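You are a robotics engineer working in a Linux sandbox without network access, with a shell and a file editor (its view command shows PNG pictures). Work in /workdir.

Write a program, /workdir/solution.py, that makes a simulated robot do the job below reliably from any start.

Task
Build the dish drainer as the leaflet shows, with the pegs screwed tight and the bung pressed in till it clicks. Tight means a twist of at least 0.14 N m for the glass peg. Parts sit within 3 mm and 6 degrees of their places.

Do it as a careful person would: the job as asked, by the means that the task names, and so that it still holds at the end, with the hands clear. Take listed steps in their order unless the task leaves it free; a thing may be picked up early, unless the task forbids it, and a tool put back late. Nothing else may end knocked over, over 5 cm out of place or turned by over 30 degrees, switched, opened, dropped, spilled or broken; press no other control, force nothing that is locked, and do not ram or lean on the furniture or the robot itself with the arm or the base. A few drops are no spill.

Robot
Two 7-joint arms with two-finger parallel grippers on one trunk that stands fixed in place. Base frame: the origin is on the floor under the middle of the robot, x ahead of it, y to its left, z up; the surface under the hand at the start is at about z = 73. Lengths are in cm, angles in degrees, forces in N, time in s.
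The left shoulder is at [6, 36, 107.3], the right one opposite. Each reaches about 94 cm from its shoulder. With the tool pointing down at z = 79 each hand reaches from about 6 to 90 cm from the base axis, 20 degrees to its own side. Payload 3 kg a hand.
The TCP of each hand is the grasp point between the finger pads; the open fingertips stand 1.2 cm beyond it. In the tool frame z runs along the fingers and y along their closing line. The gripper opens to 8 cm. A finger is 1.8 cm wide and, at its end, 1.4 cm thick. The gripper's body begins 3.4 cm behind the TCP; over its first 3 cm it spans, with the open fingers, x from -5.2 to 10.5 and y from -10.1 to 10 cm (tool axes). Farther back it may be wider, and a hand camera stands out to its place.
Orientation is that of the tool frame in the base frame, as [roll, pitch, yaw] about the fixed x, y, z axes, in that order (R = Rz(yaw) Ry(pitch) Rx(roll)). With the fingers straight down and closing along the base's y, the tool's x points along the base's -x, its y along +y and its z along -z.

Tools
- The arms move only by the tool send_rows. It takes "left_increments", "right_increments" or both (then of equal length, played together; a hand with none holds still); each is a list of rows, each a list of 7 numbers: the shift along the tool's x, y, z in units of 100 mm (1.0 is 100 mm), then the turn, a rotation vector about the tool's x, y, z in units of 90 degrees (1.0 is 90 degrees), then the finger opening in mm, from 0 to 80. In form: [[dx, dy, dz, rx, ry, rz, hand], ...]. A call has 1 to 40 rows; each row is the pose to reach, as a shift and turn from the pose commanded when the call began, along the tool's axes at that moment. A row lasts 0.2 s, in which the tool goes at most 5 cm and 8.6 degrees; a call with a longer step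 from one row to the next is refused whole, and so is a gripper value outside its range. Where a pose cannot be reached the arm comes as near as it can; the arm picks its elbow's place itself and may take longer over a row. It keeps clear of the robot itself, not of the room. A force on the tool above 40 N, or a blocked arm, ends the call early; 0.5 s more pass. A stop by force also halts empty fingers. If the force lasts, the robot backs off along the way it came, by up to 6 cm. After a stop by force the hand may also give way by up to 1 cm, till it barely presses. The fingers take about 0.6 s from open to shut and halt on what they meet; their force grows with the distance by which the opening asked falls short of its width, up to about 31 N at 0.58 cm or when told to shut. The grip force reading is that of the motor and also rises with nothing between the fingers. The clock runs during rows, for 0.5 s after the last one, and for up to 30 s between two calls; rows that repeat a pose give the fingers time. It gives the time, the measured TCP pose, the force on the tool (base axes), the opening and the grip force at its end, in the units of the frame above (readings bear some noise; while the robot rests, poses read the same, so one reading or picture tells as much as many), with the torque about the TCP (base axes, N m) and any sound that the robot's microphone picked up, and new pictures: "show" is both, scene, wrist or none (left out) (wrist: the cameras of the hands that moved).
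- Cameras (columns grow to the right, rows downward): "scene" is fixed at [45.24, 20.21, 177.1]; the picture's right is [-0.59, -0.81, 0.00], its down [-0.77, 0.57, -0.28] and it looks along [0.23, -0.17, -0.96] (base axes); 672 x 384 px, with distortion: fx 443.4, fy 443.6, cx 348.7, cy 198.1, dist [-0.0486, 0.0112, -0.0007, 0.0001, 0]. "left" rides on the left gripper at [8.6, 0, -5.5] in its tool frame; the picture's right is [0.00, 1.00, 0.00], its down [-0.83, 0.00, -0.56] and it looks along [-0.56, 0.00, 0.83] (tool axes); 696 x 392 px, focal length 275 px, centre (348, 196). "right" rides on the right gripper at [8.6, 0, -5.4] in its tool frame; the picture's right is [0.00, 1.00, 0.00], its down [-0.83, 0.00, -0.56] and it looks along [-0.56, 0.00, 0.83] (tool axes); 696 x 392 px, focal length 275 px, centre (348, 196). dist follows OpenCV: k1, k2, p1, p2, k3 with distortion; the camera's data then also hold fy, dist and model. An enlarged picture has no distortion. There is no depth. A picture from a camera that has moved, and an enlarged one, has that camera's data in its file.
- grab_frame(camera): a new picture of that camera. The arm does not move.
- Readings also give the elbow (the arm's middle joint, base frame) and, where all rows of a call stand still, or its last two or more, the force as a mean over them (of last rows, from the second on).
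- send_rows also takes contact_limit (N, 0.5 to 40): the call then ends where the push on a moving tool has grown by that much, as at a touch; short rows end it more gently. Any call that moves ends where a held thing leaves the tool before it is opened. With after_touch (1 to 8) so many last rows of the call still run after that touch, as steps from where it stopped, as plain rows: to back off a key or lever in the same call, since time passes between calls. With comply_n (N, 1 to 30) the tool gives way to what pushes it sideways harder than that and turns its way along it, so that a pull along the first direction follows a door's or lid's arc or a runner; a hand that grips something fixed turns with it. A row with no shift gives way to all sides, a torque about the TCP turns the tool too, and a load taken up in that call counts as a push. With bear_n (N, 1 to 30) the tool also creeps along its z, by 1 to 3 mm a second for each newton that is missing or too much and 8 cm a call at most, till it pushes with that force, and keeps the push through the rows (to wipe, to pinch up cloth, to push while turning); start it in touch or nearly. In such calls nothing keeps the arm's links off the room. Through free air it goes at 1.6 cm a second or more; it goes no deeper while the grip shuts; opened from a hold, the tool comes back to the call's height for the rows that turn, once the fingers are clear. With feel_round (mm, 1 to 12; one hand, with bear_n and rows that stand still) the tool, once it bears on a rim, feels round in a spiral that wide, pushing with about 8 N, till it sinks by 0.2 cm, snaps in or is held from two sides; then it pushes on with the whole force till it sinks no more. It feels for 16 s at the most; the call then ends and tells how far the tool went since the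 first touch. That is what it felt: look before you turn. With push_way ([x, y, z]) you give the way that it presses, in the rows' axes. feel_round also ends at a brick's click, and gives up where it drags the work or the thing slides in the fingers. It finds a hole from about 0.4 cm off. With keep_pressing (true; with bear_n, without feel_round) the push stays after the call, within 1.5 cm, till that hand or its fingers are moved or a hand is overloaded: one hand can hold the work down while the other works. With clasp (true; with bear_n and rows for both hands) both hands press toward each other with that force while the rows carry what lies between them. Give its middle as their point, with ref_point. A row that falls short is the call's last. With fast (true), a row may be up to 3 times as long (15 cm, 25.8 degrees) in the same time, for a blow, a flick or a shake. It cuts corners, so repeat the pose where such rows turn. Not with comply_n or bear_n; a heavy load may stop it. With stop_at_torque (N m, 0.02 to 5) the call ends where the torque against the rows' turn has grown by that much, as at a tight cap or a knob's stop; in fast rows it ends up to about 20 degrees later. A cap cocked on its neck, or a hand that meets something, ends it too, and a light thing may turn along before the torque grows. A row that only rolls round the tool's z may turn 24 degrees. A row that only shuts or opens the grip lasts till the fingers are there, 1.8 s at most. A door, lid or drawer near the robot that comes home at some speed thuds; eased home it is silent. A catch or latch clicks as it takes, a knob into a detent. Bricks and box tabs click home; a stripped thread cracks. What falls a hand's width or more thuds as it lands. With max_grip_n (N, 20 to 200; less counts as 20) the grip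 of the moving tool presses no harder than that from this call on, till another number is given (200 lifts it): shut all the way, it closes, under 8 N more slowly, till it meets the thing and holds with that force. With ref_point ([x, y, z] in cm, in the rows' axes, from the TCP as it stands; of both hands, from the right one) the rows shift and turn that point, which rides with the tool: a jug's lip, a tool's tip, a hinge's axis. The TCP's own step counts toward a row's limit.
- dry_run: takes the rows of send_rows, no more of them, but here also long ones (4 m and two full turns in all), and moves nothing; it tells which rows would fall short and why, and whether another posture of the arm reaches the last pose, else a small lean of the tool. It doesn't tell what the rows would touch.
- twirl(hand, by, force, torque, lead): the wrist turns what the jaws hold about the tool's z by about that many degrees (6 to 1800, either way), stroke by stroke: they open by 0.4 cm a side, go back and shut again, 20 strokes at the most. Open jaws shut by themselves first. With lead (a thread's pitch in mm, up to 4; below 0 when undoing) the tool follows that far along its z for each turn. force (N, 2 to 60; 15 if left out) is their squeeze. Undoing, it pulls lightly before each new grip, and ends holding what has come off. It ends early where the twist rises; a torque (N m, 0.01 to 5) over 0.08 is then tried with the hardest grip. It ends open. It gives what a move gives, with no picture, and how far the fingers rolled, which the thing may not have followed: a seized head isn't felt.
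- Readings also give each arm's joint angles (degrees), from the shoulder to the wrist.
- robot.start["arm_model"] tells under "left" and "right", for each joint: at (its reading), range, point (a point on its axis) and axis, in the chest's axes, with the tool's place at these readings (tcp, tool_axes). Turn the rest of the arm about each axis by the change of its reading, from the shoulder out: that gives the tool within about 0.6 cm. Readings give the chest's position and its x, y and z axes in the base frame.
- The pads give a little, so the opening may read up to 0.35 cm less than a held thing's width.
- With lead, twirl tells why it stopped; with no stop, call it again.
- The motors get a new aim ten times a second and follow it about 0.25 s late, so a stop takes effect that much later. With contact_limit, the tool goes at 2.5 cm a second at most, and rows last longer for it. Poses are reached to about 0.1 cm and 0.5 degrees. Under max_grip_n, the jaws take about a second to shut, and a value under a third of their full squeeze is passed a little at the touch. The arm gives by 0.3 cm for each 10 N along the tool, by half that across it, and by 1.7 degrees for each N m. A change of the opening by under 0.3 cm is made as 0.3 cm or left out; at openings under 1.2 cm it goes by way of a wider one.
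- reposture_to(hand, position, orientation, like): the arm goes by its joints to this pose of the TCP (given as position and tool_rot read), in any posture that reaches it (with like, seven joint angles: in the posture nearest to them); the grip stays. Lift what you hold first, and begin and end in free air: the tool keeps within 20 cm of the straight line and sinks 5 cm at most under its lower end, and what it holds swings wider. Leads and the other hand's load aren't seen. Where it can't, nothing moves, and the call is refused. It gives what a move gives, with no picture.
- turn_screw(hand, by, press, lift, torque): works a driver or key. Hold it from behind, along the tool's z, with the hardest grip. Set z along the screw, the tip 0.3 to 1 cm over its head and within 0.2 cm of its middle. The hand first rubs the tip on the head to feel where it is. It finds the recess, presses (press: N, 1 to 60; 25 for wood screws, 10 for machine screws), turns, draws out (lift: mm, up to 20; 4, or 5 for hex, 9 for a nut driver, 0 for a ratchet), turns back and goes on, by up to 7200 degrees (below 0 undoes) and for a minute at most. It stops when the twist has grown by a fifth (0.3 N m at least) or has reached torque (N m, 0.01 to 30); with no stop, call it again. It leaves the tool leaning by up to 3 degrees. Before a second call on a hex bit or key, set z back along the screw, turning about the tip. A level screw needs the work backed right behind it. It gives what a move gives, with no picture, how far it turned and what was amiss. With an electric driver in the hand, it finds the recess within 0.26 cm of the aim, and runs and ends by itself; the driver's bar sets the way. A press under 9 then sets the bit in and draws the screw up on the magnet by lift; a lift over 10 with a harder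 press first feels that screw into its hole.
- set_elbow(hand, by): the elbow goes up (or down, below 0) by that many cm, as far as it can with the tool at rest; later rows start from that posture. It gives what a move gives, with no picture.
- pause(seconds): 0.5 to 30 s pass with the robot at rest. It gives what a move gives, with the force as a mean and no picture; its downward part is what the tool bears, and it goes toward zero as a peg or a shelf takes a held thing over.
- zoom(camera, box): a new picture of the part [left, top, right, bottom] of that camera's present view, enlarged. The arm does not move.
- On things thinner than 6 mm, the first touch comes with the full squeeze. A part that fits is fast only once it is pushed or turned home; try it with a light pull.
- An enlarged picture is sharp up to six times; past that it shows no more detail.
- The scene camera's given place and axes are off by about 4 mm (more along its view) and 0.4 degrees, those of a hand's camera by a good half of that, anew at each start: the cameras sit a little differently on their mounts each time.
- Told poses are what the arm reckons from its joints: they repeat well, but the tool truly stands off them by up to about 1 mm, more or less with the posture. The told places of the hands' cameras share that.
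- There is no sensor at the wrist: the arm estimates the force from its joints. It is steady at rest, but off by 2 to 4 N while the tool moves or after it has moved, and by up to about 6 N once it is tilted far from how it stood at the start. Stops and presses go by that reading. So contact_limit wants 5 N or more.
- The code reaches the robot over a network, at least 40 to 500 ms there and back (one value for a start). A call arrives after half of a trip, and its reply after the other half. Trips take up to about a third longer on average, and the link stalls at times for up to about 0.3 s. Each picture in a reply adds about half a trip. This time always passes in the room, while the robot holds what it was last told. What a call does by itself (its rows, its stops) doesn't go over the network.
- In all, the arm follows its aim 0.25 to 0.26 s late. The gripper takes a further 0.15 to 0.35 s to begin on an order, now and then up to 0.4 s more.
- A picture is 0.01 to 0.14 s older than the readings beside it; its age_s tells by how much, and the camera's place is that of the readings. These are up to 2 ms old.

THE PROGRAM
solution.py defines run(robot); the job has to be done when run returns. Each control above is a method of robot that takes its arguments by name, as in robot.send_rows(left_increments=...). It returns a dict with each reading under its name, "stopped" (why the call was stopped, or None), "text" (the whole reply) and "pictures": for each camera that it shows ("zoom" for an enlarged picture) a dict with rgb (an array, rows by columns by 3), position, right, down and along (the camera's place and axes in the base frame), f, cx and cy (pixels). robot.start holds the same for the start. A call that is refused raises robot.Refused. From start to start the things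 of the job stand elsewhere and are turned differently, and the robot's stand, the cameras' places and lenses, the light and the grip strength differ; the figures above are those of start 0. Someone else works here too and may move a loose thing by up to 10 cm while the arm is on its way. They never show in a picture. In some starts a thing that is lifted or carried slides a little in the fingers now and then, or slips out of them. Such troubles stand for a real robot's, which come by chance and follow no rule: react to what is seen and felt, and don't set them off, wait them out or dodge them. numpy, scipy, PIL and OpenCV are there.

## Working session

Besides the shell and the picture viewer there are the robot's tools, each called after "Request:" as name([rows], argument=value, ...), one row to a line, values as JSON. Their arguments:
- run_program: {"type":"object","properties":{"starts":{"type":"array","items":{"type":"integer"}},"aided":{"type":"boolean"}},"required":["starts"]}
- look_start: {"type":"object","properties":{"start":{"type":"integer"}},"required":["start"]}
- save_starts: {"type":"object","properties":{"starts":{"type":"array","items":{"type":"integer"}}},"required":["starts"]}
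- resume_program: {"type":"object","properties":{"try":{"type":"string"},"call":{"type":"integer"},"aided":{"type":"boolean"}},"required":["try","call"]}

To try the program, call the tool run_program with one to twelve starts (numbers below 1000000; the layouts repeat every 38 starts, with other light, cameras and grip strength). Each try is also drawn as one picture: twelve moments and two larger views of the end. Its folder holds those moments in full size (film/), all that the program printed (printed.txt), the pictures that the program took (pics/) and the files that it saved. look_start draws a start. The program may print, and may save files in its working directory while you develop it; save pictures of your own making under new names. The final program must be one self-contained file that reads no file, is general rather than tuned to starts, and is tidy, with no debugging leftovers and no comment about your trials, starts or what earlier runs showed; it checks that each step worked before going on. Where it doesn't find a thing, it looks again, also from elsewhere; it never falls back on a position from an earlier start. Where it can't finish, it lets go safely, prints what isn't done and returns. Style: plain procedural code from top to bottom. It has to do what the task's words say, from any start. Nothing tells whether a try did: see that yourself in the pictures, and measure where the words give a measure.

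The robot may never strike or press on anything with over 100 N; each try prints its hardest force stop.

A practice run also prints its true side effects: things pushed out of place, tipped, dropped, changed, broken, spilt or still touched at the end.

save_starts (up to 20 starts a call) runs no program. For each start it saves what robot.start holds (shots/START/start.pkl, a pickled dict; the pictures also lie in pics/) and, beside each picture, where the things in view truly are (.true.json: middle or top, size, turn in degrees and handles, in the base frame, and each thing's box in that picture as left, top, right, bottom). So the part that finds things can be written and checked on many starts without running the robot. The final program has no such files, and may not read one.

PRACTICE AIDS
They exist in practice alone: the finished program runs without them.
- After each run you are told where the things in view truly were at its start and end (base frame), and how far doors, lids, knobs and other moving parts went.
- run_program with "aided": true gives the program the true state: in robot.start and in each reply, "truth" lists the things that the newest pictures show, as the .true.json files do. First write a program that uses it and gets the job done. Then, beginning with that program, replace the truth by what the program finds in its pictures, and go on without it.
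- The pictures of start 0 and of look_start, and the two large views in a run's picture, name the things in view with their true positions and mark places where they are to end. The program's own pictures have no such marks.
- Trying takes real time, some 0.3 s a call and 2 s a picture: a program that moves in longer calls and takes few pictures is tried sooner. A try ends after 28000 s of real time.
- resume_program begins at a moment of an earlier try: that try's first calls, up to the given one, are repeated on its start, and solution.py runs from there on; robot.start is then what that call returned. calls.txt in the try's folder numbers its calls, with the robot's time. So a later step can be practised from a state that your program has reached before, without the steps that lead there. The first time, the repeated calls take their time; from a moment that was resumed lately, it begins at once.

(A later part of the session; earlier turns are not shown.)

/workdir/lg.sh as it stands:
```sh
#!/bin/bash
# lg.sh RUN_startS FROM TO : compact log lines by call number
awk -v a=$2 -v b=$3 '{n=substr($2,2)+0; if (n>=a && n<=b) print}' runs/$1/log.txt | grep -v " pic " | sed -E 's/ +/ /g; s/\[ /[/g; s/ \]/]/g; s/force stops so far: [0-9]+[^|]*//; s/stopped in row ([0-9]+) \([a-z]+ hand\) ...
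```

```bash
cd /workdir; cat src/40_look.py src/45_find.py
```

```text
# ---------------------------------------------------------------- looking

def snap(hand, box=(0, 0, 696, 392)):
    picture = S["robot"].zoom(camera=hand, box=[int(round(b)) for b in box])["pictures"]["zoom"]
    view = make_view(hand, picture, float(reading(hand, "width")))
    keep(view)  # dbg
    return view


def look(hand, points, most=4.0):
    """A picture that is enlarged, by `most` at the most, to show these points."""
    size = np.array([696, 392])
    whole = {"hand": hand, "tool": tool(hand), "f": S["focal"][hand], "centre": size / 2}
    pixels = np.clip(project(whole, points), 0, size)
    low, high = pixels.min(0), pixels.max(0)
    half = size / 2 * np.clip(np.max((high - low + 30) / size), 1 / most, 1)
    middle = np.clip((low + high) / 2, half, size - half)
    return snap(hand, np.r_[middle - half, middle + half])


def viewpoint(hand, target, distance, yaw=0, lean=0):
    """The tool pose at which the camera has the target in the middle of its picture."""
    T = facing((0, 0, 0), yaw, lean)
    return shift(*(target - carry(T @ S["mount"][hand], (0, 0, distance)))) @ T


def find_base(view):
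    """The base's pose, or None: where a white rim of its size has the blue-grey board all round it."""
    chance = np.random.default_rng(0)
    hidden = hidden_mask(view) > 0
    board, white = mask_of(view, "board"), mask_of(view, "white")
    contrast = np.where(hidden, 0, board - white).astype(np.float32)
    along = np.linspace(0, 1, 8)[:, None, None]
    corners = block((-1, 1), (-1, 1), (1,))[[0, 1, 3, 2]]
    ring = (corners + along * (np.roll(corners, 1, 0) - corners)).reshape(-1, 3)
    points = np.vstack([ring * (10.7, 17.2, 1.2), ring * (8.7, 15.2, 1.2), ring * (4, 10, 1.2)])
    weights = np.repeat([1, -0.7, -0.3], len(ring)) / len(ring)
    x = np.zeros((1, 6))
    for scale in 0.5 ** np.arange(6):
        x = np.repeat(x, 6000 // len(x), 0)
        x[:, [0, 1, 5]] += chance.uniform(-1, 1, (len(x), 3)) * scale * np.array([14, 14, 25])
        T = S["base"] @ poses_of(UPRIGHT, x)
        pixels = np.clip(project(view, points @ T[:, :3, :3].transpose(0, 2, 1) + T[:, None, :3, 3]), -9, 999)
        x = x[np.argsort(-sample(contrast, pixels) @ weights)[:20]]
    if not S["mapped"]:
        S["board"] = S["base"] @ nudge(x[0])
    T, quality = fit(BASE, S["base"] @ nudge(x[0]), [view], [2, 2, 0.5, 0, 0, 3], 1.2)
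    note("find base q%.2f" % quality, as_six(T))  # dbg
    return T if quality > 0.5 else None


def pad_edges(view):
    """The edges of the black finger pads, whose places are known: (points, normals, material) in groups."""
    groups = []
    for side in (-1, 1):
        def at(x, y, z):
            return np.array([[x, side * (view["width"] / 2 + y), z]])
        for start, end, inside in ((at(0.865, 0.94, -0.3), at(0.865, 0.94, 0.7), at(0.865, 0.5, 0)),
                                   (at(-0.7, 0.8, -0.577), at(0.7, 0.8, -0.577), at(0, 0.5, -0.577)),
                                   (at(0.865, 0.35, 0.964), at(0.865, 0.85, 0.964), at(0.865, 0.5, 0)),
                                   (at(-0.852, 0.35, -0.556), at(-0.852, 0.75, -0.556), at(0, 0.5, -0.577))):
            points, normals = walk(view, view["tool"], start, end, project(view, carry(view["tool"], inside[0])), 5)
            pixels = project(view, carry(view["tool"], points))
            keep = np.all((pixels > 5) & (pixels < np.array(view["rgb"].shape[1::-1]) - 6), axis=1)
            if keep.any():
                groups.append((points[keep], normals[keep], "dark"))
    return groups


def rough_shift(hand, pad_views):
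    """The shift of the camera from its told place at which the pads' edges are darker inside than outside."""
    S["mount"][hand] = S["told_mount"][hand]
    shifts = block(*[np.linspace(-most, most, 31) for most in (0.9, 0.9, 1.5)])
    score = -2 * np.sum(shifts ** 2, 1)
    for view in pad_views:
        level = np.log(cv2.GaussianBlur(view["rgb"].sum(2), (0, 0), 2) + 9)
        for points, normals, _ in pad_edges(view):
            pixels = project(view, carry(inv(S["mount"][hand]), points[::3]) - shifts[:, None], np.eye(4))
            inner, outer = (sample(level, pixels + way * normals[::3], np.nan) for way in (-6, 6))
            score += np.nansum(np.clip((outer - inner) / 0.3, -0.5, 1), 1)
    return shifts[np.argmax(score)]


def calibrate(hand, base_views, pad_views):
    """Finds where the hand's camera truly sits, and the base's pose, from the base's outline and the pads."""
    told, guess = S["told_mount"][hand], S["base"]
    spread = np.r_[[0.5] * 3, [0.4] * 3, 1, 1, 1, 0.03, 0.03, 2, [0.04] * 6 * len(base_views)]
    x = np.r_[rough_shift(hand, pad_views), np.zeros(len(spread) - 3)]

    def base_in(k, x):
        wobble = base_views[k]["tool"] @ nudge(x[12 + 6 * k:18 + 6 * k]) @ inv(base_views[k]["tool"])
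        return wobble @ guess @ nudge(x[6:12])

    def errors(x):
        mount = told @ nudge(x[:6])
        return np.concatenate(
            [misses(v, p, base_in(k, x), v["tool"] @ mount) for k, (v, p) in enumerate(zip(base_views, on_base))]
            + [0.5 * misses(v, p, v["tool"], v["tool"] @ mount) for v, p in zip(pad_views, on_pads)])

    for reach in (20, 16, 10, 6, 4, 4, 3, 3):
        S["mount"][hand] = told @ nudge(x[:6])
        on_base = [match(v, outline(v, BASE, base_in(k, x), hidden_mask(v)), base_in(k, x), reach)
                   for k, v in enumerate(base_views)]
        on_pads = [match(v, pad_edges(v), v["tool"], min(reach + 1, 10)) for v in pad_views]
        x = solve(errors, x, spread, 0.4 * reach)
    S["mount"][hand] = told @ nudge(x[:6])
    note("calibrated", hand, x[:6], "base", as_six(guess @ nudge(x[6:12])), np.mean(np.abs(errors(x)) < 1))  # dbg
    return guess @ nudge(x[6:12]), np.mean(np.abs(errors(x)) < 1)


def learn_camera(hand):
    side = side_of(hand)
    base_views, pad_views = [], []
    for yaw, lean, offset, distance in ((25, 8, 8, 25), (0, 0, 4, 27), (-35, -5, 6, 27)):
        target = carry(S["base"], (0, side * offset, BOSS_TOP))
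        bring_in(hand, viewpoint(hand, target, distance, side * yaw, lean), 8.0)
        base_views.append(snap(hand, (80, 45, 616, 347)))
        if yaw == 0:
            pad_views += [snap(hand, (150, 235, 330, 345)), snap(hand, (366, 235, 546, 345))]
    grip(hand, 4.0)
    pad_views.append(snap(hand, (218, 220, 478, 366)))
    return calibrate(hand, base_views, pad_views)


def wake(robot):
    """Takes in the start's readings."""
    S.update(robot=robot, reply=robot.start, opening={}, shoulder={}, told_mount={},
             mount={}, white={}, focal={}, held={}, parts=[], grips={}, clicks=0, mapped=False)
    chest = np.array(robot.start["chest axes"]).T
    for hand in HANDS:
        picture = robot.start["pictures"][hand]
        S["opening"][hand] = 8.0
        S["shoulder"][hand] = robot.start["chest position"] + chest @ robot.start["arm_model"][hand]["point"][0]
        S["mount"][hand] = S["told_mount"][hand] = inv(tool(hand)) @ camera_pose(picture)
        S["white"][hand], S["focal"][hand] = white_level(picture["rgb"]), picture["f"]


# ---------------------------------------------------------------- finding the parts

def specks(kind, count=70):
    """Points spread through the part, many of them near its ends, in groups of one material that each must show."""
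    chance = np.random.default_rng(0)
    pieces = KIT[kind]["pieces"]
    sizes = np.array([np.linalg.norm(np.ptp(corners, axis=0)) for corners, _ in pieces])
    groups = {}
    for (corners, material), size in zip(pieces, sizes):
        n = int(round(count * size / sizes.sum()))
        a, b = corners[chance.integers(len(corners), size=(2, n))]
        points = a + chance.beta(0.4, 0.4, (n, 1)) * (b - a)
        if kind == "rail":  # or a pose that bridges two rails would seem as good
            points[n // 3:, 0] = np.linspace(-10, 10, n - n // 3)
        points += (corners.mean(0) - points) * np.minimum(0.2 / np.ptp(corners, axis=0), 0.5)
        if kind == "hoop":
            a, b = corners.reshape(2, -1, 3).mean(1)
            points = a + (np.arange(n)[:, None] + 0.5) / n * (b - a)
        limb = int(corners[:, 0].mean() / 5)
        groups.setdefault((material, limb), []).append(points - middle_of(kind))
    return [(np.vstack(points), material) for (material, _), points in groups.items()]


def evidence(view, material, others):
    """For each pixel, from -1 to 1, whether it speaks against or for the material; nan where it can't tell."""
    hidden = hidden_mask(view) > 0
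    if material == "pale":  # it shows against the board, not against the table or the base
        like, against = mask_of(view, "white"), 1
        board, base = carry(S["board"], BOARD * (0.97, 0.99, 0)), carry(S["base"], BASE["pieces"][0][0])
        hidden |= (like > 0.3) & (paint(view, [board]) <= paint(view, [base], 2))
    else:
        like = mask_of(view, material)
        against = 0.15 + 0.85 * np.maximum(mask_of(view, "board"), mask_of(view, "white"))
    like = np.clip(1.5 * like, 0, 1)
    image = (like - against * (1 - like)) * (1 - paint(view, others, 1))
    return np.where(hidden, np.nan, image).astype(np.float32)


def poses_of(rest, x):
    """Poses from rows of: the middle's place, a lean about x and y, a yaw."""
    T = np.tile(np.eye(4), (len(x), 1, 1))
    lean = Rotation.from_rotvec(x[:, 3:6] * (1, 1, 0), degrees=True)
    T[:, :3, :3] = (lean * Rotation.from_rotvec(x[:, 3:6] * (0, 0, 1), degrees=True)).as_matrix() @ rest[:3, :3]
    T[:, :3, 3] = x[:, :3]
    return T


def agreement(groups, T, views, images, stands=True):
    """How well the pictures bear out each of the poses T, from -1 to 1."""
    shares = []
    for points, material in groups:
        world = points @ T[:, :3, :3].transpose(0, 2, 1) + T[:, None, :3, 3]
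        values = np.hstack([sample(image[material], np.clip(project(view, world), -9, 999), np.nan)
                            for view, image in zip(views, images)])
        if stands:
            values[np.hstack([behind_stand(view, world) for view in views])] = np.nan
        seen = np.isfinite(values).sum(1)
        weight = np.maximum(seen + 0.25 * (values.shape[1] - seen), len(points) * min(len(views), 1.5))
        shares.append(np.nansum(values, 1) / weight)
    return (np.mean(shares, 0) + np.min(shares, 0)) / 2


def widened(image, pixels):
    """The evidence spread out, so that a guess which is off by some pixels still finds support."""
    kernel = cv2.getStructuringElement(cv2.MORPH_ELLIPSE, (2 * pixels + 1,) * 2)
    spread = cv2.dilate(cv2.GaussianBlur(np.nan_to_num(image), (0, 0), pixels / 4), kernel)
    return cv2.GaussianBlur(spread, (0, 0), pixels / 2) + 0 * image


def on_table(points):
    """Whether these points lie low over the table, and not on the leaflet."""
    x, y, z = carry(inv(S["board"]), points).T
    return (np.abs(y) < TABLE[:, 1].max()) & ((x < 19) | (np.abs(y) > 22)) & (z < 12)


def varied(x):
    """The rows of poses without those that are much like an earlier one."""
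    return x[np.sort(np.unique(np.round(x[:, [0, 1, 2, 5]] / (1.5, 1.5, 1.5, 20)), axis=0, return_index=True)[1])]


def search(kind, views, others, near):
    """Poses, best first, at which the part's colours fill the places where the views would show it.

    They lie within near[2] of the point near[:2]."""
    chance = np.random.default_rng(len(others))
    groups, ground, found = specks(kind), relief([]), []
    images = [{m: evidence(view, m, others) for m in {m for _, m in groups}} for view in views]
    scales = [view["f"] / np.linalg.norm(eye(view)[:3, 3] - (*near[:2], S["board"][2, 3])) for view in views]
    blurred = [{m: widened(e, int(0.4 * scale) + 1) for m, e in image.items()} for image, scale in zip(images, scales)]
    for rest in KIT[kind]["rests"]:
        height = carry(resting(kind, rest, 0, 0, 0), middle_of(kind))[2]

        def merit(x, maps):
            gap = x[:, 2] - height - level_at(ground, x)
            return (agreement(groups, poses_of(rest, x), views, maps, maps is images and kind in SLOTS)
                    - 0.003 * np.hypot(x[:, 3], x[:, 4]) - 0.03 * np.abs(gap) - np.maximum(-gap - 1, 0))

        def improve(x, maps, steps):
            for size in steps:
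                moves = chance.normal(size=(len(x), 24, 6)) * size * np.array([0.6, 0.6, 0.4, 4, 4, 8])
                moves *= chance.random(moves.shape) < 0.6
                moves[:, 0] = 0
                tried = x[:, None] + moves
                x = tried[np.arange(len(x)), merit(tried.reshape(-1, 6), maps).reshape(len(x), -1).argmax(1)]
            return x[np.argsort(-merit(x, maps))]

        guesses = [np.zeros((0, 6))]
        for (view, image), (points, material) in itertools.product(zip(views, images), groups):
            pixels = np.argwhere(np.nan_to_num(image[material]) > 0.6)[:, ::-1]
            if len(pixels) > 5:
                x = np.zeros((20000, 6))
                x[:, 5] = chance.uniform(-180, 180, len(x))
                x[::3, 5] = heading(S["board"][:3, 0]) + 90 * np.round(x[::3, 5] / 90)
                propped = np.arange(len(x)) % 2
                x[:, 3:5] = propped[:, None] * chance.normal(0, 12, (len(x), 2))
                above = height + propped * chance.uniform(0, 3, len(x))
                arm = np.einsum("nij,nj->ni", poses_of(rest, x)[:, :3, :3], chance.choice(points, len(x)))
                pixels = chance.choice(pixels, len(x))
                for _ in range(2):
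                    x[:, :3] = on_level(view, pixels, (level_at(ground, x) + above + arm[:, 2])[:, None]) - arm
                guesses.append(x)
        x = np.vstack(guesses)
        x = x[on_table(x[:, :3]) & (np.linalg.norm(x[:, :2] - near[:2], axis=1) < near[2])]
        if len(x):
            x = chance.permutation(x)[:20000]
            x = improve(varied(x[np.argsort(-merit(x, blurred))])[:100], blurred, (1.5, 1.2, 1, 1, 0.7, 0.5))
            x = varied(x)[:24]
            for slot in SLOTS.get(kind, []) if rest is UPRIGHT else []:
                guess = as_six(S["board"] @ slot @ shift(*middle_of(kind)))
                if np.linalg.norm(guess[:2] - near[:2]) < near[2]:
                    x = np.vstack([x, guess])
            x = improve(x, images, 0.8 ** np.arange(12))
            chosen = []
            for value, pose in zip(merit(x, images), poses_of(rest, x) @ shift(*-middle_of(kind))):
                if len(chosen) < 3 and all(apart(kind, pose, taken) > 0.8 for _, taken in chosen):
                    chosen.append((value, pose))
            found += chosen
    return sorted(found, key=lambda pair: -pair[0])


def twins_of(kind):
    return np.array([turn("z", 360 * k / KIT[kind]["twins"]) for k in range(KIT[kind]["twins"])])


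def apart(kind, A, B):
    """How far, at the most, a point of the part lies from its like, between two poses."""
    corners = corners_of(kind)
    if KIT[kind]["twins"] > 2:
        corners = corners * (0, 0, 1)
    return min(np.linalg.norm(carry(A, corners) - carry(B @ twin, corners), axis=1).max()
               for twin in twins_of(kind)[:2])


def levelled(kind, pose):
    """The nearest pose, with the same middle, in which the part would rest on a level top."""
    up = pose[2, :3]
    if KIT[kind]["twins"] > 2 and abs(up[2]) < 0.7:
        up = unit(up * (1, 1, 0))
    else:
        up = np.sign(up) * (np.abs(up) == np.abs(up).max())
    up, middle = pose[:3, :3] @ up, carry(pose, middle_of(kind))
    return shift(*middle) @ turn(unit(np.cross(up, UP)), angle(up, UP)) @ shift(*-middle) @ pose


def refit(kind, pose, views, play=0.6, others=()):
    """Fits a part that stands or lies somewhere: level, unless a tilt suits the views clearly better."""
    pivot = shift(*carry(pose, middle_of(kind)))
    level = levelled(kind, pose)
    for _ in range(2):
        gap = headroom(relief([]), carry(level, corners_of(kind)))
        down = abs(gap) < 0.4 and (kind, round(level[2, 2])) != ("hoop", 1)
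        spread = (1, 1, 0.2 * (not down), 0, 0, 10)
        level, quality = fit(KIT[kind], raised(level, -gap * down), views, spread, play, pivot, others)
        if down:
            break
    if quality < 0.9:
        tilted, better = fit(KIT[kind], pose, views, (1, 1, 0.3, 6, 6, 10), play, pivot, others)
        if better > quality + 0.1:
            return tilted, better
    return level, quality


def marks_seen(kind, pose, views):
    """From -1 to 1, whether the holes that this pose would show are there."""
    shape = {"pieces": [], "rims": KIT[kind].get("rims", ())}
    found = []
    for view in views:
        near = max(1.5, 0.08 * view["f"] / np.linalg.norm(eye(view)[:3, 3] - pose[:3, 3]))
        pairs = match(view, outline(view, shape, pose, hidden_mask(view)), pose, round(2 * near))
        found += list(np.abs(misses(view, pairs, pose)) < near)
    return (2 * sum(found) - len(found)) / max(len(found), 30 * len(views))


def find(kind, views, known, near):
    """The pose of one more part of this kind in the views, or None."""
    others = [piece for part in known for piece in pieces_of(part)]
    colours = {material for _, material in KIT[kind]["pieces"]}
    alike = [piece for part in known if KIT[part["kind"]]["pieces"][0][1] in colours for piece in pieces_of(part)]
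    ground, judged = relief([]), [(0.9, 0, None)]

    def judge(value, guess):
        pose, quality = refit(kind, guess, views, 0.6, others if kind != "hoop" else [])
        gap = headroom(ground, carry(pose, corners_of(kind)))
        total = value + quality + 0.5 * marks_seen(kind, pose, views) - 0.3 * min(abs(gap), 1)
        note("   guess", kind, "%.2f %.2f %.2f" % (value, quality, total), carry(pose, middle_of(kind)), pose[:3, 2]) if S.get("verbose") else 0  # dbg
        centre = carry(pose, middle_of(kind))
        if quality > 0.35 and on_table(centre) and all(np.linalg.norm(centre_of(p) - centre) > 1 for p in known):
            judged.append((total, value, pose))

    guesses = search(kind, views, alike, near)
    for value, guess in guesses:
        if value > max(0.25, guesses[0][0] - 0.2):
            judge(value, guess)
    merit, value, best = max(judged, key=lambda entry: entry[0])
    if kind == "rail" and best is not None:  # its four long sides differ only in their holes
        for roll in (90, 180, 270):
            judge(value, best @ shift(0, 0, 1) @ turn("x", roll) @ shift(0, 0, -1))
        merit, value, best = max(judged, key=lambda entry: entry[0])
    note("find", kind, "%.2f" % merit, *((carry(best, middle_of(kind)), best[:3, 2], "yaw %.1f" % heading(best[:3, 0])) if best is not None else ()))  # dbg
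    return best


def look_around(target, distance, span, hand=None):
    """Views of a place, `span` to each side, from up to three directions."""
    hand = hand or min(HANDS, key=lambda h: np.linalg.norm(target - S["shoulder"][h]))
    heights, views = surroundings(grow=4), []
    for yaws in ((-80, -55, -30), (0,), (80, 55, 30)):
        for yaw, lean, farther in itertools.product(yaws, (0, 15, 30), (0, 7)):
            T = viewpoint(hand, target, distance + farther, yaw, lean)
            if strain(hand, T) < 3 and room(hand, T[None], hand_points(8), heights)[0] > 1.5:
                bring_in(hand, T, 8.0)
                views.append(look(hand, target + block((-span, span), (-span, span), (0,))))
                break
    return views


def survey(hand, place):
    """Looks over a part of the table and notes the parts whose places aren't known."""
    target = carry(S["board"], place)
    views = look_around(target, 38, 30, hand)
    for kind in KIT:
        for part in S["parts"]:
            if views and part["kind"] == kind and part["pose"] is None:
                part["pose"] = find(kind, views, standing(), (target[0], target[1], 30))
                if part["pose"] is None:
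                    break
                part["seen"], part["sure"] = centre_of(part), False


def inspect(part):
    """Looks closely, from several sides, where the part was last seen. Returns whether it is there."""
    part["pose"], target = None, part["seen"]
    size = np.linalg.norm(np.ptp(corners_of(part["kind"]), axis=0)) / 2
    views = look_around(target, 20 + size / 2, size + 3)
    if views:
        part["pose"] = find(part["kind"], views, standing(), (target[0], target[1], size + 4))
    if part["pose"] is not None:
        part["seen"], part["sure"] = centre_of(part), True
    return part["pose"] is not None


def locate(part):
    """Looks for a part, first round its last place and then all over the table."""
    places = [(x, y, 0) for x in (0, -24) for y in (-30, 0, 30)] + [(20, -40, 0), (20, 40, 0)]
    if part["seen"] is not None:
        last = carry(inv(S["board"]), part["seen"]) * (1, 1, 0)
        places = [last] + sorted(places, key=lambda place: np.linalg.norm(place - last))
    for place in places:
        part["pose"] = None
        survey(None, place)
        if part["pose"] is not None and inspect(part):
            return True
    return False
```

```bash
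cd /workdir; ./lg.sh 020_start121 326 350 260
```

```text
651.5 #326 l 1 [66.42 7.34 86.51] y-0 t0 e [-0.02 -0.07 0.03] [0.1 -0.2 0.2] F [-0.1 -0.2 -1.] w 0.46 
655.3 #327 l 15 [66.43 7.29 84.92] y-0 t0 e [0.01 -0.05 0.54] [0 0 -0] F [0.2 -0.3 0.6] w 0.46 contact=7 TOUCH 15
655.3 #327 insert hoop short 0.14 of 1.4
657.5 #328 l 8 [66.43 7.27 84.92] y-0 t0 e [0 -0.02 0.84] [0 0 0] F [1. 0 -0.2] w 0.46 contact=10 TOUCH 7
657.5 #328 insert pushed short 0.14 0
659.8 #329 l 5 [66.39 7.36 84.9] y-0 t0 e [-0.04 0.09 -0.02] [0 0 0] F [1. -0.2 0.1] w 0.92 
661.2 #330 l 1 [66.39 7.36 84.9] y-0 t0 e [0 0 0] [0 0 0] F [0.9 -0.3 0.1] w 2.05 
662.8 #331 l 4 [66.37 7.39 92.87] y-0 t0 e [-0.01 0.04 -0.03] [0 0 -0] F [-0.5 0.2 -2.4] w 2.05 
662.8 #332 base q1.00 [0.02 0.02 0 0 0 -0] [-0.08 0.38 0.03 0 0 0.13]
662.8 #332 in place hoop q0.94 [0 0.01 -0.08 -0.44 -0.03 0.13]
662.8 #332 STEP 8 hoop True
662.8 #332 CHECKPOINT s8 call 332
662.8 #332 leg hoop left 30.0 True [68.18 24.66 78.84 0.45 18.58 0 -91.52] [36. -1.34 83.34 -0.05 0 0 -90.12]
667.5 #333 l 10 [69.21 24.63 86.64] y-92 t19 e [0.07 -0.01 -0.05] [-0.1 0.1 -0.2] F [0 -0.7 -0.4] w 1.65 fast=True 
667.5 #334 take hoop left q0.94 [0.1 -0.08 0.01 -0.71 -0.08 0] [73.35 22.17 76.01]
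669.4 #335 l 2 [69.07 24.56 81.77] y-92 t19 e [0.03 -0.03 0.09] [0 -0.2 0.1] F [-1.4 -0.2 -0.9] w 1.65 
672.6 #336 l 12 [67.99 24.67 78.5] y-92 t19 e [0.02 0.01 -0] [0 -0.2 0.1] F [1. -1.5 1.8] w 1.62 contact=8 
673.6 #337 l 1 [67.99 24.67 78.5] y-92 t19 e [0 0 0] [0 0 0] F [0.8 -1.2 1.7] w 1.62 
674.9 #338 l 1 [67.99 24.66 78.51] y-92 t19 e [0 -0.01 0.01] [-0.2 0.2 -0.3] F [0.9 -1.2 1.5] w 0.49 
676.5 #339 l 4 [67.92 24.64 81.44] y-92 t19 e [-0.07 -0.02 -0.07] [0 0.1 0] F [1.4 -0.1 -1.8] w 0.49 
677.8 #340 l 0 [67.94 24.62 81.45] y-92 t19 e [0 0 0] [0 0 0] F [0.2 -0.6 -1.] w 0.49 set_elbow left hand out of reach, approached as far as the arm can: row 1
682.1 #341 l 18 [36.16 -1.41 87.85] y-90 t0 e [0.16 -0.09 1.86] [0.1 -0.1 0] F [-0.2 -0.2 0.9] w 0.49 stopped in row 18 (left hand): the force on the tool passed its limit at 40 N (the readings are from after the stop); the commanded pose is now the measured o
682.1 #342 in hand hoop q0.12 [0.03 0 0.01 0.78 -0.14 -0.16]
682.1 #342 slid? q0.15 [0.16 0.01 0.09 0.12 -4.1 0.1]
684.6 #343 l 9 [36.11 -1.43 87.79] y-90 t0 e [0.11 -0.11 4.2] [0.2 -0.1 0] F [0 -0.2 -0.1] w 0.49 contact=8 TOUCH 2
686.8 #344 l 5 [36.11 -1.43 87.79] y-90 t0 e [0 0 0] [0 0 0] F [0.4 -0.5 -0.7] w 0.96 
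688.0 #345 l 1 [36.11 -1.43 87.79] y-90 t0 e [0 0 0] [0 0 0] F [0.4 -0.4 -0.7] w 1.55 
689.6 #346 l 4 [36.12 -1.43 95.81] y-90 t0 e [0.02 0.01 0.02] [-0.1 0 -0] F [-0.4 0.6 -0.9] w 1.55 
720.4 #347 leg hoop right 4.9 True [41.51 3.58 82.53 0 0 0 -0.12] [66.43 10.61 84.74 0 0 0 0.01]
724.2 #348 l 10 [52.96 51.53 103.14] y-0 t0 e [-0.04 0 0.16] [0.1 0.3 -0] F [-0.2 1.2 -0.3] w 1.55 fast=True 
726.8 #349 r 8 [41.53 3.57 90.51] y-0 t0 e [0.02 -0.01 -0.02] [0 0.2 -0.1] F [0.2 -0.7 0.2] w 2.01 fast=True 
726.8 #350 take hoop right q0.10 [-0.3 0.01 0 1.19 0.01 -5.] [41.81 3.57 74.]
```

```bash
cd /workdir; cat ev3.sh lg.sh; ./ev3.sh 020_start139 340 420; cat e14.py
```

```text
#!/bin/bash
# ev3.sh RUN_startS FROM TO [width]: terse recovery events incl. force stops
awk -v a=$2 -v b=$3 '{n=substr($2,2)+0; if (n>=a && n<=b) print}' runs/$1/log.txt | grep -E "DROP [a-z]+ at|TRUTH|find |leg |take |drag|clear way|STEP|Error|LOST|in hand" | grep -vE " 0.90$|TRUTH [a-z]+ \[\]" | sed -E 's/ +/ /g; s/\[ /[/g; s/ \]/]/g; s/-0\. /0 /g; s/([0-9])\.([ ]|\])/\1\2/g; s/, /,/g; s/(\.[0-9])[0-9]+/\1/g; s/left/L/; s/right/R/' | cut -d' ' -f2- | sed -E 's/(take \w+ . q[0-9.]+) \[[^]]*\]/\1/; s/(in hand \w+ q[0-9.]+).*/\1/' | cut -c1-${4:-100}
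#!/bin/bash
# lg.sh RUN_startS FROM TO : compact log lines by call number
awk -v a=$2 -v b=$3 '{n=substr($2,2)+0; if (n>=a && n<=b) print}' runs/$1/log.txt | grep -v " pic " | sed -E 's/ +/ /g; s/\[ /[/g; s/ \]/]/g; s/force stops so far: [0-9]+[^|]*//; s/stopped in row ([0-9]+) \([a-z]+ hand\): the force on the tool changed by as much as was asked.*/TOUCH \1/; s/hardest press of base[^|]*//; s/(force )?stops so far[^|]*//; s/ q \[[^]]*\]//; s/ T \[[^]]*\]//; s/-0\. /0 /g; s/0\.([ ]|\])/0\1/g' | cut -c1-${4:-230}
#341 take hoop L q0.9 [74.4 33.4 74.5]
#346 DROP hoop at 11.3 [72.4 29.7 96.1]
#348 LOST hoop None
#354 find hoop 0.9 [74.8 37.6 76.8] [0.0 1 0] yaw 179.6
#354 TRUTH hoop [([74.9,37.7,76.9],103.0,90)]
#361 TRUTH hoop [([74.9,37.7,76.9],103.0,90)]
#367 TRUTH hoop [([74.9,37.7,76.9],103.0,90)]
#373 find hoop 1.0 [74.8 37.7 76.8] [0.0 1 0] yaw 179.3
#373 TRUTH hoop [([74.9,37.7,76.9],103.0,90)]
#380 TRUTH hoop [([74.9,37.7,76.9],103.0,90)]
#380 STEP 10 hoop False
#387 find bung 2.1 [69.4 -33.5 74.0] [0.0 0 -1] yaw -113.5
#387 TRUTH bung [([69.3,-33.4,74.1],123.0,180)]
#387 drag bung 0.1 R [3 0 0]
#400 find bung 1.9 [69.8 -33.5 74.1] [0 0 -1] yaw -66.4
#400 drag bung 0.0 R [0 -3 0]
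#412 find bung 2.1 [69.8 -33.9 74.1] [0 0 -1] yaw -65.9
#412 drag bung 0.0 R [0 -3 0]
# drop experiment: parts are let go on their way, to see where they land and whether they are recovered
DROPS = {"rail": 0, "peg": 1, "hoop": 2, "bung": 1, "holder": 1, "divider": 1}
NAMES = {"rail": "rail", "peg": "peg", "hoop": "hoop", "bung": "bung", "holder": "holder", "divider": "divider"}
_take, _send, _screw, _draw, _locate = take, send, screw, draw_nearer, locate
def take(part, leg, lift=3):
    ok = _take(part, leg, lift)
    S["drop"] = None
    if ok and lift and not part.get("dropped") and (part["kind"] != "holder" or S["step"] == 12) and S["step"] in S["plan"] and part["kind"] == S["kind"]:
        S["plan"].remove(S["step"]); S["drop"] = S["rng"].uniform(0, 13); part["dropped"] = True
    return ok
def send(hand, poses, opening=None, **options):
    if S.get("drop") is None or hand not in S["held"] or not poses:
        return _send(hand, poses, opening, **options)
    way = np.cumsum(np.linalg.norm(np.diff([T[:3, 3] for T in [tool(hand)] + poses], axis=0), axis=1))
    i = min(int(np.searchsorted(way, S["drop"])), max(len(poses) - 4, 0), 16); part = S["held"][hand]; start = tool(hand)
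    rows = [list(as_six(inv(start) @ T) / (10, 10, 10, 90, 90, 90)) + [0 if k < i - 1 else min(80, 10 * part["width"] + 25)] for k, T in enumerate(poses[:i + 3])]
    S["reply"] = S["robot"].send_rows(**{hand + "_increments": rows}); told(hand, len(rows), "DROP", start)
    note("DROP", part["kind"], "at %.1f" % S["drop"], poses[i][:3, 3]); S["drop"] = None
    _send(hand, [raised(tool(hand), 3)]); grip(hand, 0); S["just"] = part["kind"]
    return False
def locate(part):
    if S.pop("just", None): checkpoint("d%d" % S["calls"])
    S["located"] = S.get("located", 0) + 1
    if S["located"] > 18: return False
    places = [(x, y, 0) for x in (0, -24) for y in (-30, 0, 30)]
    last = carry(inv(S["board"]), part["seen"] if part["seen"] is not None else S["board"][:3, 3]) * (1, 1, 0)
    for place in [last] + sorted(places, key=lambda place: np.linalg.norm(place - last))[:2]:
        part["pose"] = None; survey(None, place); truth_note(part["kind"])
        if part["pose"] is not None and inspect(part): return True
    return False
def truth_note(k):
    known = [centre_of(p) for p in standing() if p["fitted"]] + [carry(S["board"] @ T, middle_of(k)) for T in SLOTS.get(k, [])]
    note("TRUTH", k, [(t["centre"], t["yaw"], t["tilt"]) for t in S.get("truth", []) if k in t["name"] and (t["tilt"] > 6 or all(np.linalg.norm(c - t["centre"]) > 0.8 for c in known)) and (k != "peg" or t["tilt"] > 6)])
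_inspect = inspect
def inspect(part):
    ok = _inspect(part); truth_note(part["kind"]); return ok
def screw(hand):
    S["reply"] = S["robot"].twirl(hand=hand, by=100, force=15, torque=TIGHT, lead=1); told(hand, 0, "twirl", tool(hand))
    S["screws"] = S.get("screws", 0) + 1
    return True
class Spy:
    def __init__(s, r): s.r = r
    def __getattr__(s, n): return getattr(s.r, n)
    def zoom(s, **k):
        r = s.r.zoom(**k); t = r.get("truth") or []
        t = t.get("things", t) if isinstance(t, dict) else t
        if isinstance(t, dict): t = sum([v.get("things", v) if isinstance(v, dict) else v for v in t.values()], [])
        S["truth"] = t
        import json; open("truth.txt", "a").write(json.dumps([S.get("calls", 0) + 1, t]) + "\n")
        return r
def run(robot):
    try:
        wake(robot); S["robot"] = Spy(robot); get_ready(); checkpoint("ready"); draw_nearer()
        rng = S["rng"] = np.random.default_rng(int(S["base"][0, 3] * 1000) + 7)
        S["plan"] = [int(rng.integers(2, 6))] + [int(x) for x in 6 + rng.permutation(5)[:3]] + [11, 12, 13]
        bad = []
        for n, (kind, goal) in enumerate(steps()):
            S["step"], S["kind"] = n, kind
            try: ok = install(kind, goal)
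            except Exception: ok = False; note(traceback.format_exc())
            note("STEP", n, kind, ok); checkpoint("s%d" % n)
            if not ok: bad.append(kind); clear_hands()
            if not ok and kind in ("rail", "holder"): break
        print(bad); clear_hands()
    except Exception:
        note(traceback.format_exc()); print(traceback.format_exc()[-200:])
```

```bash
cd /workdir; ls runs/020_start121/ | grep -E "d03[2-5]" | tr '\n' ' '; cat mont.py; python3 mont.py /tmp/m.png 2 1.0 runs/020_start121/d0332.jpg runs/020_start121/d0334.jpg runs/020_start121/d0342.jpg runs/020_start121/d0350.jpg
```

```text
d0323.jpg d0332.jpg d0334.jpg d0342.jpg d0350.jpg d0353.jpg d0355.jpg d0358.jpg import sys, numpy as np, cv2
def bright(im,g=0.6):
    im=im.astype(np.float32); m=np.percentile(im,99.5)
    return (np.clip(im/m,0,1)**g*255).astype(np.uint8)
def mont(files,out,cols=2,scale=1.0,g=0.7):
    ims=[cv2.imread(f) if isinstance(f,str) else f for f in files]
    ims=[bright(i,g) if g else i for i in ims]
    h=max(i.shape[0] for i in ims); w=max(i.shape[1] for i in ims)
    rows=(len(ims)+cols-1)//cols
    M=np.zeros((rows*h,cols*w,3),np.uint8)
    for k,i in enumerate(ims):
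        M[k//cols*h:k//cols*h+i.shape[0],k%cols*w:k%cols*w+i.shape[1]]=i
        if isinstance(files[k],str): cv2.putText(M,'/'.join(files[k].split('/')[-3:]).replace('pics/','').replace('.png',''),(k%cols*w+4,k//cols*h+14),0,0.45,(0,255,255),1)
    if scale!=1: M=cv2.resize(M,None,fx=scale,fy=scale,interpolation=cv2.INTER_AREA if scale<1 else cv2.INTER_CUBIC)
    cv2.imwrite(out,M)
if __name__=='__main__':
    mont(sys.argv[4:],sys.argv[1],int(sys.argv[2]),float(sys.argv[3]))
```

View /tmp/m.png

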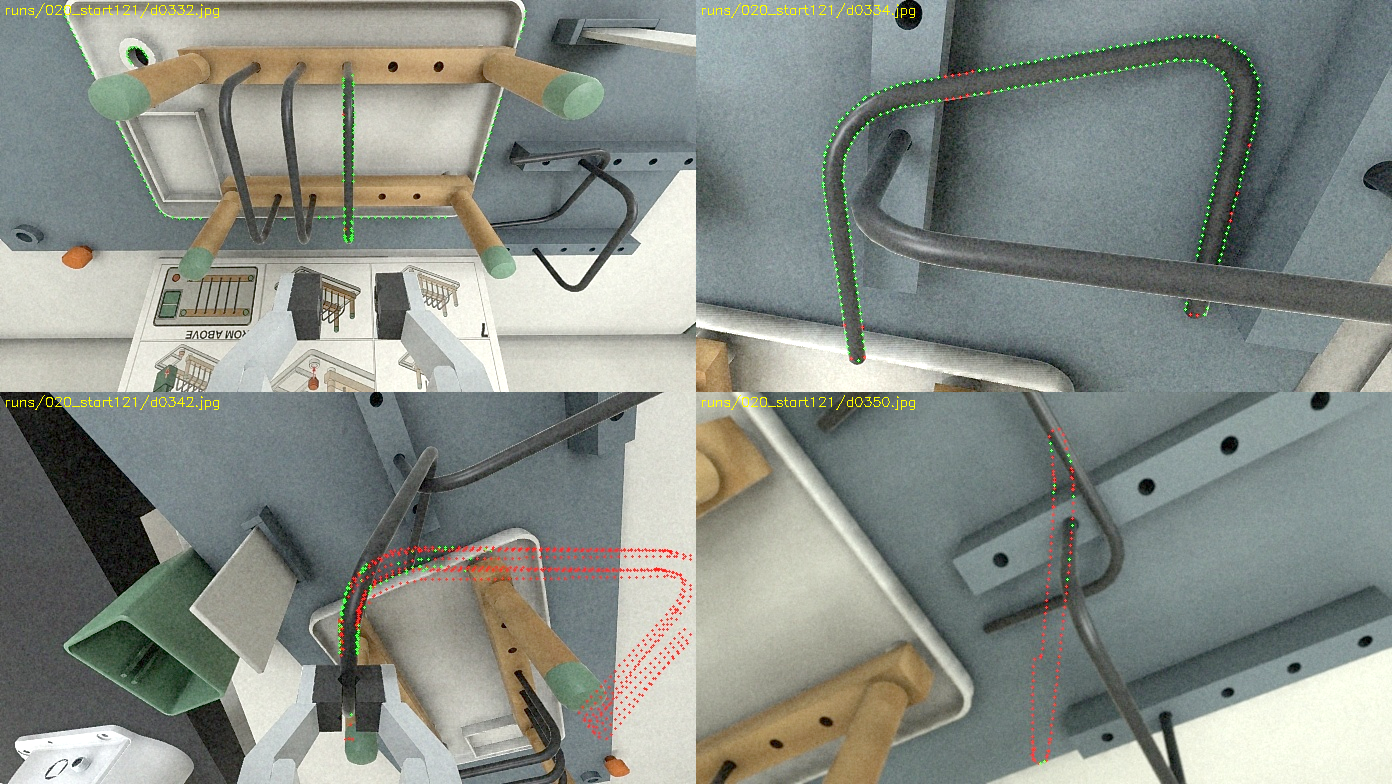

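```bash
cd /workdir; ./lg.sh 020_start139 380 420 250
```

```text
791.9 #380 find hoop 0.90
791.9 #380 TRUTH hoop [([74.9, 37.7, 76.9], 103.0, 90)]
791.9 #380 STEP 10 hoop False
791.9 #380 CHECKPOINT s10 call 380
801.0 #381 l 7 [53.14 56.65 103.06] y-0 t0 e [0.14 0.14 0.06] [-0.1 -0.2 -0.2] F [-0.2 0.5 -1.] w 7.98 fast=True 
803.2 #382 r 7 [68.63 -30.75 85.54] y-80 t0 e [-0.05 -0.09 -0.06] [0.2 0 -0] F [-1. 0.5 -0.6] w 8.0 fast=True 
806.0 #384 r 7 [66.39 -33.69 85.66] y0 t0 e [-0.02 0.06 0.06] [-0.1 -0.1 0.2] F [0.2 0.7 -1.1] w 8.0 fast=True 
808.5 #386 r 6 [69.11 -36.61 85.62] y80 t0 e [0.05 -0.08 0.02] [-0.2 0.1 -0.1] F [0.4 0 0.1] w 8.0 fast=True 
808.5 #387 find bung 2.10 [69.45 -33.5 74.03] [0.01 0 -1.] yaw -113.5
808.5 #387 TRUTH bung [([69.3, -33.4, 74.1], 123.0, 180)]
808.5 #387 drag bung 0.11197132572855029 right [3. 0 0]
833.3 #388 r 0 [69.03 -36.5 85.57] y80 t0 e [0 0 0] [0 0 0] F [-0.2 0.4 0.9] w 8.0 set_elbow right hand out of reach, approached as far as the arm can: row 1
835.6 #389 r 7 [68.83 -33.59 80.26] y-0 t0 e [0.08 -0.06 0.05] [0.3 0.1 -0.1] F [-0.9 -0.6 1.2] w 0.0 fast=True 
836.6 #390 r 1 [68.73 -33.48 77.05] y0 t0 e [-0.02 0.05 0.04] [-0.1 -0.2 -0] F [-1.1 -0.8 0.9] w 0.0 
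839.0 #391 r 11 [68.66 -33.53 76.47] y0 t0 e [-0.07 -0.05 0.96] [0 0 0] F [-1.3 -0.4 1.4] w 0.0 contact=7 TOUCH 8
842.4 #392 r 13 [71.67 -33.56 76.5] y0 t0 e [0.01 -0.03 0.03] [0 0.1 -0] F [-2. -1.1 -0.2] w 0.0 bear_n=5 
844.1 #393 r 4 [71.71 -33.49 84.53] y0 t0 e [0.05 0.06 0.03] [0 0 0] F [0 -0.3 -0.7] w 0.0 
846.3 #394 r 7 [70.19 -30.6 85.53] y-80 t0 e [-0.05 -0.01 0.03] [-0.1 0.2 -0] F [-0.4 0.3 -0.9] w 8.0 fast=True 
848.0 #396 r 0 [70.2 -30.62 85.53] y-80 t0 e [0 0 0] [0 0 0] F [-0.4 0.2 -0.8] w 8.0 set_elbow right hand out of reach, approached as far as the arm can: row 1
850.2 #397 r 7 [68. -33.65 85.51] y-0 t0 e [0.04 0.04 0.01] [0 -0.3 -0] F [0.2 1. -0.7] w 8.0 fast=True 
853.0 #399 r 7 [70.63 -36.55 85.56] y80 t0 e [0.01 -0.08 0.06] [0 0.1 0.1] F [-0.4 -1.2 0.4] w 8.0 fast=True 
853.0 #400 find bung 1.98 [69.84 -33.5 74.1] [0 0 -1.] yaw -66.4
853.0 #400 TRUTH bung []
853.0 #400 drag bung 0.04936128455463869 right [0 -3. 0]
876.5 #401 r 7 [69.8 -32.96 80.27] y-0 t0 e [0 0.03 -0.01] [0.2 0.1 -0.3] F [-0.6 -0.9 0.2] w 0.0 fast=True 
877.6 #402 r 1 [69.74 -32.97 77.] y0 t0 e [-0.06 0.02 -0.08] [-0.2 0.1 0.4] F [-0.2 -0.3 -1.1] w 0.0 
880.1 #403 r 10 [69.8 -32.94 76.45] y0 t0 e [0.06 0.03 0.87] [0 -0.1 0] F [-1.1 -0.6 0.3] w 0.0 contact=7 TOUCH 8
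882.3 #404 r 13 [69.78 -34.09 76.44] y0 t0 e [-0.02 1.85 -0.01] [0.2 0 0] F [-0.9 -0.5 0.3] w 0.99 bear_n=5 stopped in row 7 (right hand): the force on the tool passed its limit at 40 N (the readings are from after the stop); the commanded pose is no
884.1 #405 r 5 [69.73 -34.01 84.39] y0 t0 e [-0.05 0.08 -0.05] [-0.1 -0.1 -0] F [-0.7 -1.1 -0.3] w 0.0 
886.4 #406 r 7 [69.21 -32.08 85.61] y-80 t0 e [0.08 0.02 0.04] [0.1 -0.1 -0.1] F [-1.3 0.4 -0.5] w 8.0 fast=True 
888.0 #408 r 0 [69.21 -32.09 85.61] y-80 t0 e [0 0 0] [0 0 0] F [-1.3 0.4 -0.4] w 8.0 set_elbow right hand out of reach, approached as far as the arm can: row 1
890.3 #409 r 7 [66.89 -35.2 85.59] y-0 t0 e [0.04 -0.01 0.02] [-0.2 -0.1 -0.1] F [-0.8 0.3 0] w 8.0 fast=True 
893.0 #411 r 7 [69.5 -37.93 85.51] y80 t0 e [-0.01 0.04 -0.06] [0.1 0.3 0.1] F [-0.5 -0.7 0.3] w 8.0 fast=True 
893.0 #412 find bung 2.17 [69.89 -33.92 74.1] [0 0 -1.] yaw -65.9
893.0 #412 TRUTH bung []
893.0 #412 drag bung 0.04171728312870578 right [0 -3. 0]
916.6 #413 r 7 [69.82 -33.49 80.27] y0 t0 e [-0.03 -0.08 -0.01] [0.2 0.2 0.2] F [-1. 0.6 -0.4] w 0.0 fast=True 
917.8 #414 r 1 [69.91 -33.36 77.07] y-0 t0 e [0.06 0.05 -0.01] [-0.2 -0.1 -0.2] F [-1.4 0.6 0] w 0.0 
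920.2 #415 r 10 [69.92 -33.31 76.45] y-0 t0 e [0.01 0.05 0.87] [-0.1 0 -0] F [-0.4 0.2 1.4] w 0.0 contact=7 TOUCH 8
922.7 #416 r 13 [69.86 -35. 76.45] y-0 t0 e [-0.06 1.31 0] [0.3 0.1 -0.1] F [-0.6 0.2 0.3] w 0.99 bear_n=5 stopped in row 9 (right hand): the force on the tool passed its limit at 40 N (the readings are from after the stop); the commanded pose is now
924.5 #417 r 5 [69.85 -34.82 84.4] y-0 t0 e [-0.01 0.18 -0.05] [-0.1 -0.1 0.1] F [-0.7 0.4 -1.1] w 0.0 
926.6 #418 r 6 [69.23 -32.55 85.62] y-80 t0 e [0.05 -0.04 0.05] [0.1 -0.1 -0] F [-0.2 -1.1 0.6] w 8.0 fast=True 
928.5 #420 r 0 [69.24 -32.55 85.58] y-80 t0 e [0 0 0] [0 0 0] F [-0.6 -0.4 0.2] w 8.0 set_elbow right hand out of reach, approached as far as the arm can: row 1
```

```bash
cd /workdir; cat t41.py; cat t51.py | head -40; ls runs/020_start139/*.pkl; ./ev3.sh 020_start139 0 345 | grep -E "DROP|STEP|TRUTH"; ./ev3.sh 020_start139 420 900 | head -60
```

```text
from t13 import *
scene(19)
cp=pickle.load(open('runs/016_start19/cp_s10.pkl','rb'))
for k in ('parts','base','board'): S[k]=cp[k]
p=[p for p in S['parts'] if p['kind']=='bung'][0]
goal=S['base']@steps()[11][1]
for k in range(5):
    t0=time.time(); leg=route(p,goal,surroundings(p))
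    print(leg['hand'],leg['cost'],leg['span'],lean_and_yaw(leg['hand'],leg['take']),lean_and_yaw(leg['hand'],leg['leave']),time.time()-t0)
    if leg['last']: break
    p['pose']=levelled('bung',leg['leave']@inv(leg['grip'])); print(p['pose'][:3,2])
# fallen hoops of run 018: is there a grip, and a way to the hanging place?
from t13 import *
import glob, re
def cases(run='018'):
    for d in sorted(glob.glob(f'runs/{run}_start*'), key=lambda d:int(d.split('start')[1])):
        L=open(d+'/log.txt').read().split('\n'); s=int(d.split('start')[1]); cp=None; kind=None; last=None
        for l in L:
            m=re.search(r'#\d+ DROP (\w+) at',l)
            if m or ' STEP ' in l or ' leg ' in l or ' drag ' in l:
                if last: yield last
                last=None
                if m or cp: cp=None
            if m: kind=m[1]
            m=re.search(r'CHECKPOINT (d\d+)',l)
            if m: cp=m[1]
            m=re.search(r'find (\w+) ([\d.]+) \[(.*?)\] \[(.*?)\] yaw (\S+)',l)
            if m and cp and m[1]==kind:
                c=np.array(m[3].split(),float); z=unit(np.array(m[4].split(),float)); y=np.radians(float(m[5]))
                x=np.array([np.cos(y),np.sin(y),0.]); x[2]=-(x@z)/z[2] if abs(z[2])>0.1 else 0; x=unit(x-z*(x@z))
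                T=np.eye(4); T[:3,:3]=np.c_[x,np.cross(z,x),z]; T[:3,3]=c
                last=(s,d,cp,kind,T@shift(*-middle_of(kind)))
def load(s,d,cp,kind,T):
    scene(s); c=pickle.load(open(f'{d}/cp_{cp}.pkl','rb'))
    for k in ('parts','base','board'): S[k]=c[k]
    p=[p for p in S['parts'] if p['kind']==kind and p['pose'] is None][-1]; p['pose']=T
    return p
if __name__=='__main__':
  for case in cases():
    if case[3]!='hoop': continue
    p=load(*case); t0=time.time()
    if len(sys.argv)>1: S['parts']=[q for q in S['parts'] if q is p or q['kind']!='hoop' or q['fitted']]
    for skew in (0,10,-10,20,-20,30,-30):
        cost,tools=access('hoop',p['pose'],surroundings(p),skew); G,sp,gc,_=grips_of('hoop'); tot=cost+gc
        if np.isfinite(tot).any(): break
    h,g=np.unravel_index(np.argmin(tot),tot.shape)
    print(case[0],case[2],carry(inv(S['base']),centre_of(p)),'tilt %.0f'%angle(p['pose'][:3,2],UP),'fitted',sum(q['fitted'] and q['kind']=='hoop' for q in S['parts']),'skew',skew,'n',np.isfinite(tot).sum(),'best %.1f'%tot[h,g],HANDS[h],carry(G[g],(0,0,1)),lean_and_yaw(HANDS[h],tools[h,g])[3:],'%.1fs'%(time.time()-t0))
  print(len(G))
runs/020_start139/cp_d205.pkl
runs/020_start139/cp_d242.pkl
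runs/020_start139/cp_d348.pkl
runs/020_start139/cp_d560.pkl
runs/020_start139/cp_d603.pkl
runs/020_start139/cp_d94.pkl
runs/020_start139/cp_ready.pkl
runs/020_start139/cp_s0.pkl
runs/020_start139/cp_s1.pkl
runs/020_start139/cp_s10.pkl
runs/020_start139/cp_s11.pkl
runs/020_start139/cp_s12.pkl
runs/020_start139/cp_s13.pkl
runs/020_start139/cp_s2.pkl
runs/020_start139/cp_s3.pkl
runs/020_start139/cp_s4.pkl
runs/020_start139/cp_s5.pkl
runs/020_start139/cp_s6.pkl
runs/020_start139/cp_s7.pkl
runs/020_start139/cp_s8.pkl
runs/020_start139/cp_s9.pkl
#57 STEP 0 rail True
#85 STEP 1 rail True
#92 DROP peg at 6.5 [73.3 -20.5 87.4]
#124 STEP 2 peg True
#152 STEP 3 peg True
#168 STEP 4 peg True
#196 STEP 5 peg True
#203 DROP hoop at 9.7 [73.4 32.7 93.0]
#233 STEP 6 hoop True
#240 DROP hoop at 1.7 [74.4 39.7 89.5]
#248 TRUTH hoop [([78.9,38.8,75.4],-95.0,67)]
#256 TRUTH hoop [([78.9,38.8,75.4],-95.0,67)]
#285 STEP 7 hoop True
#321 STEP 8 hoop True
#339 STEP 9 hoop True
#424 find bung 2.1 [69.9 -34.3 74.1] [0 0 -1] yaw -79.0
#424 drag bung 0.0 R [0 -3 0]
#437 find bung 2.1 [70.0 -35 74.0] [0 0.0 -1] yaw 162.6
#437 TRUTH bung [([70.0,-34.9,74.1],123.0,180)]
#437 drag bung 0.2 R [1.5 -2.6 0]
#449 find bung 2.0 [70.5 -35.6 74.1] [0 0 -1] yaw 83.2
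#449 drag bung 0.0 R [0 -3 0]
#460 find bung 2.1 [70.6 -36.4 74.1] [0 0 -1] yaw -93.7
#460 drag bung 0.0 R [0 -3 0]
#472 find bung 2.2 [70.6 -36.9 74.1] [0 0 -1] yaw -77.0
#472 drag bung 0.0 R [2.6 -1.5 0]
#484 find bung 2.1 [71.3 -37.2 74.1] [0 0 -1] yaw 110.8
#484 TRUTH bung [([71.2,-37.2,74.1],126.0,180)]
#484 drag bung 0.0 R [0 3 0]
#496 find bung 2.1 [71.4 -36.5 74.1] [0 0 -1] yaw -83.5
#496 TRUTH bung [([71.3,-36.4,74.1],125.0,180)]
#496 drag bung 0.0 R [0 3 0]
#508 find bung 2.1 [71.5 -35.8 74.1] [0 0 -1] yaw 60.0
#508 TRUTH bung [([71.5,-35.8,74.1],124.0,180)]
#508 drag bung 0.0 R [3 0 0]
#521 find bung 2.0 [71.9 -35.9 74.1] [0 0 -1] yaw 64.3
#521 TRUTH bung [([71.9,-35.8,74.1],124.0,180)]
#521 drag bung 0.0 R [-1.5 2.6 0]
#533 find bung 2.0 [71.5 -34.9 74.1] [0 0 -1] yaw 66.7
#533 TRUTH bung [([71.4,-34.8,74.1],124.0,180)]
#533 drag bung 0.0 R [-2.6 1.5 0]
#545 find bung 2.1 [71.0 -34.5 74.1] [0 0 -1] yaw -94.4
#545 TRUTH bung [([71.0,-34.5,74.1],124.0,180)]
#545 drag bung 0.0 R [0 -3 0]
#550 STEP 11 bung False
#551 leg holder R 5.4 True [41.5 8.5 81.4 0 0 0 89.9] [69.2 -3.3 82.9 0 0 0 -0.4]
#553 take holder R q0.8 [41.5 8.1 73.0]
#558 DROP holder at 4.7 [41.4 8.1 92.2]
#560 LOST holder None
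#568 find holder 1.7 [44.1 12.2 77.4] [0 0 1] yaw -94.3
#575 find holder 1.7 [44.1 12.2 77.4] [0 0 1] yaw -94.2
#575 leg holder R 5.3 True [44.1 12.2 81.4 0 0 0 85.8] [69.2 -3.3 82.9 0 0 0 -0.4]
#578 take holder R q0.8 [44.4 12.2 73.0]
#584 in hand holder q0.7
#593 STEP 12 holder True
#593 leg divider L 4.4 True [59.1 31.3 84.2 0 0 0 0.4] [69.3 -3.3 85.2 0 0 0 -0.6]
#596 take divider L q0.8 [59.2 31.3 73.9]
#601 DROP divider at 6.6 [59.2 31.3 94.3]
#603 LOST divider None
#609 find hoop 1.1 [74.8 37.6 76.8] [0.0 1 0] yaw 179.3
#609 find divider 1.8 [55.8 37.0 74.2] [-0.1 -1 -0] yaw -5.5
#615 find divider 1.5 [55.9 37.1 74.1] [0.1 0.9 -0.0] yaw 174.0
#615 drag divider inf L [0 3 0]
#615 STEP 13 divider False
```

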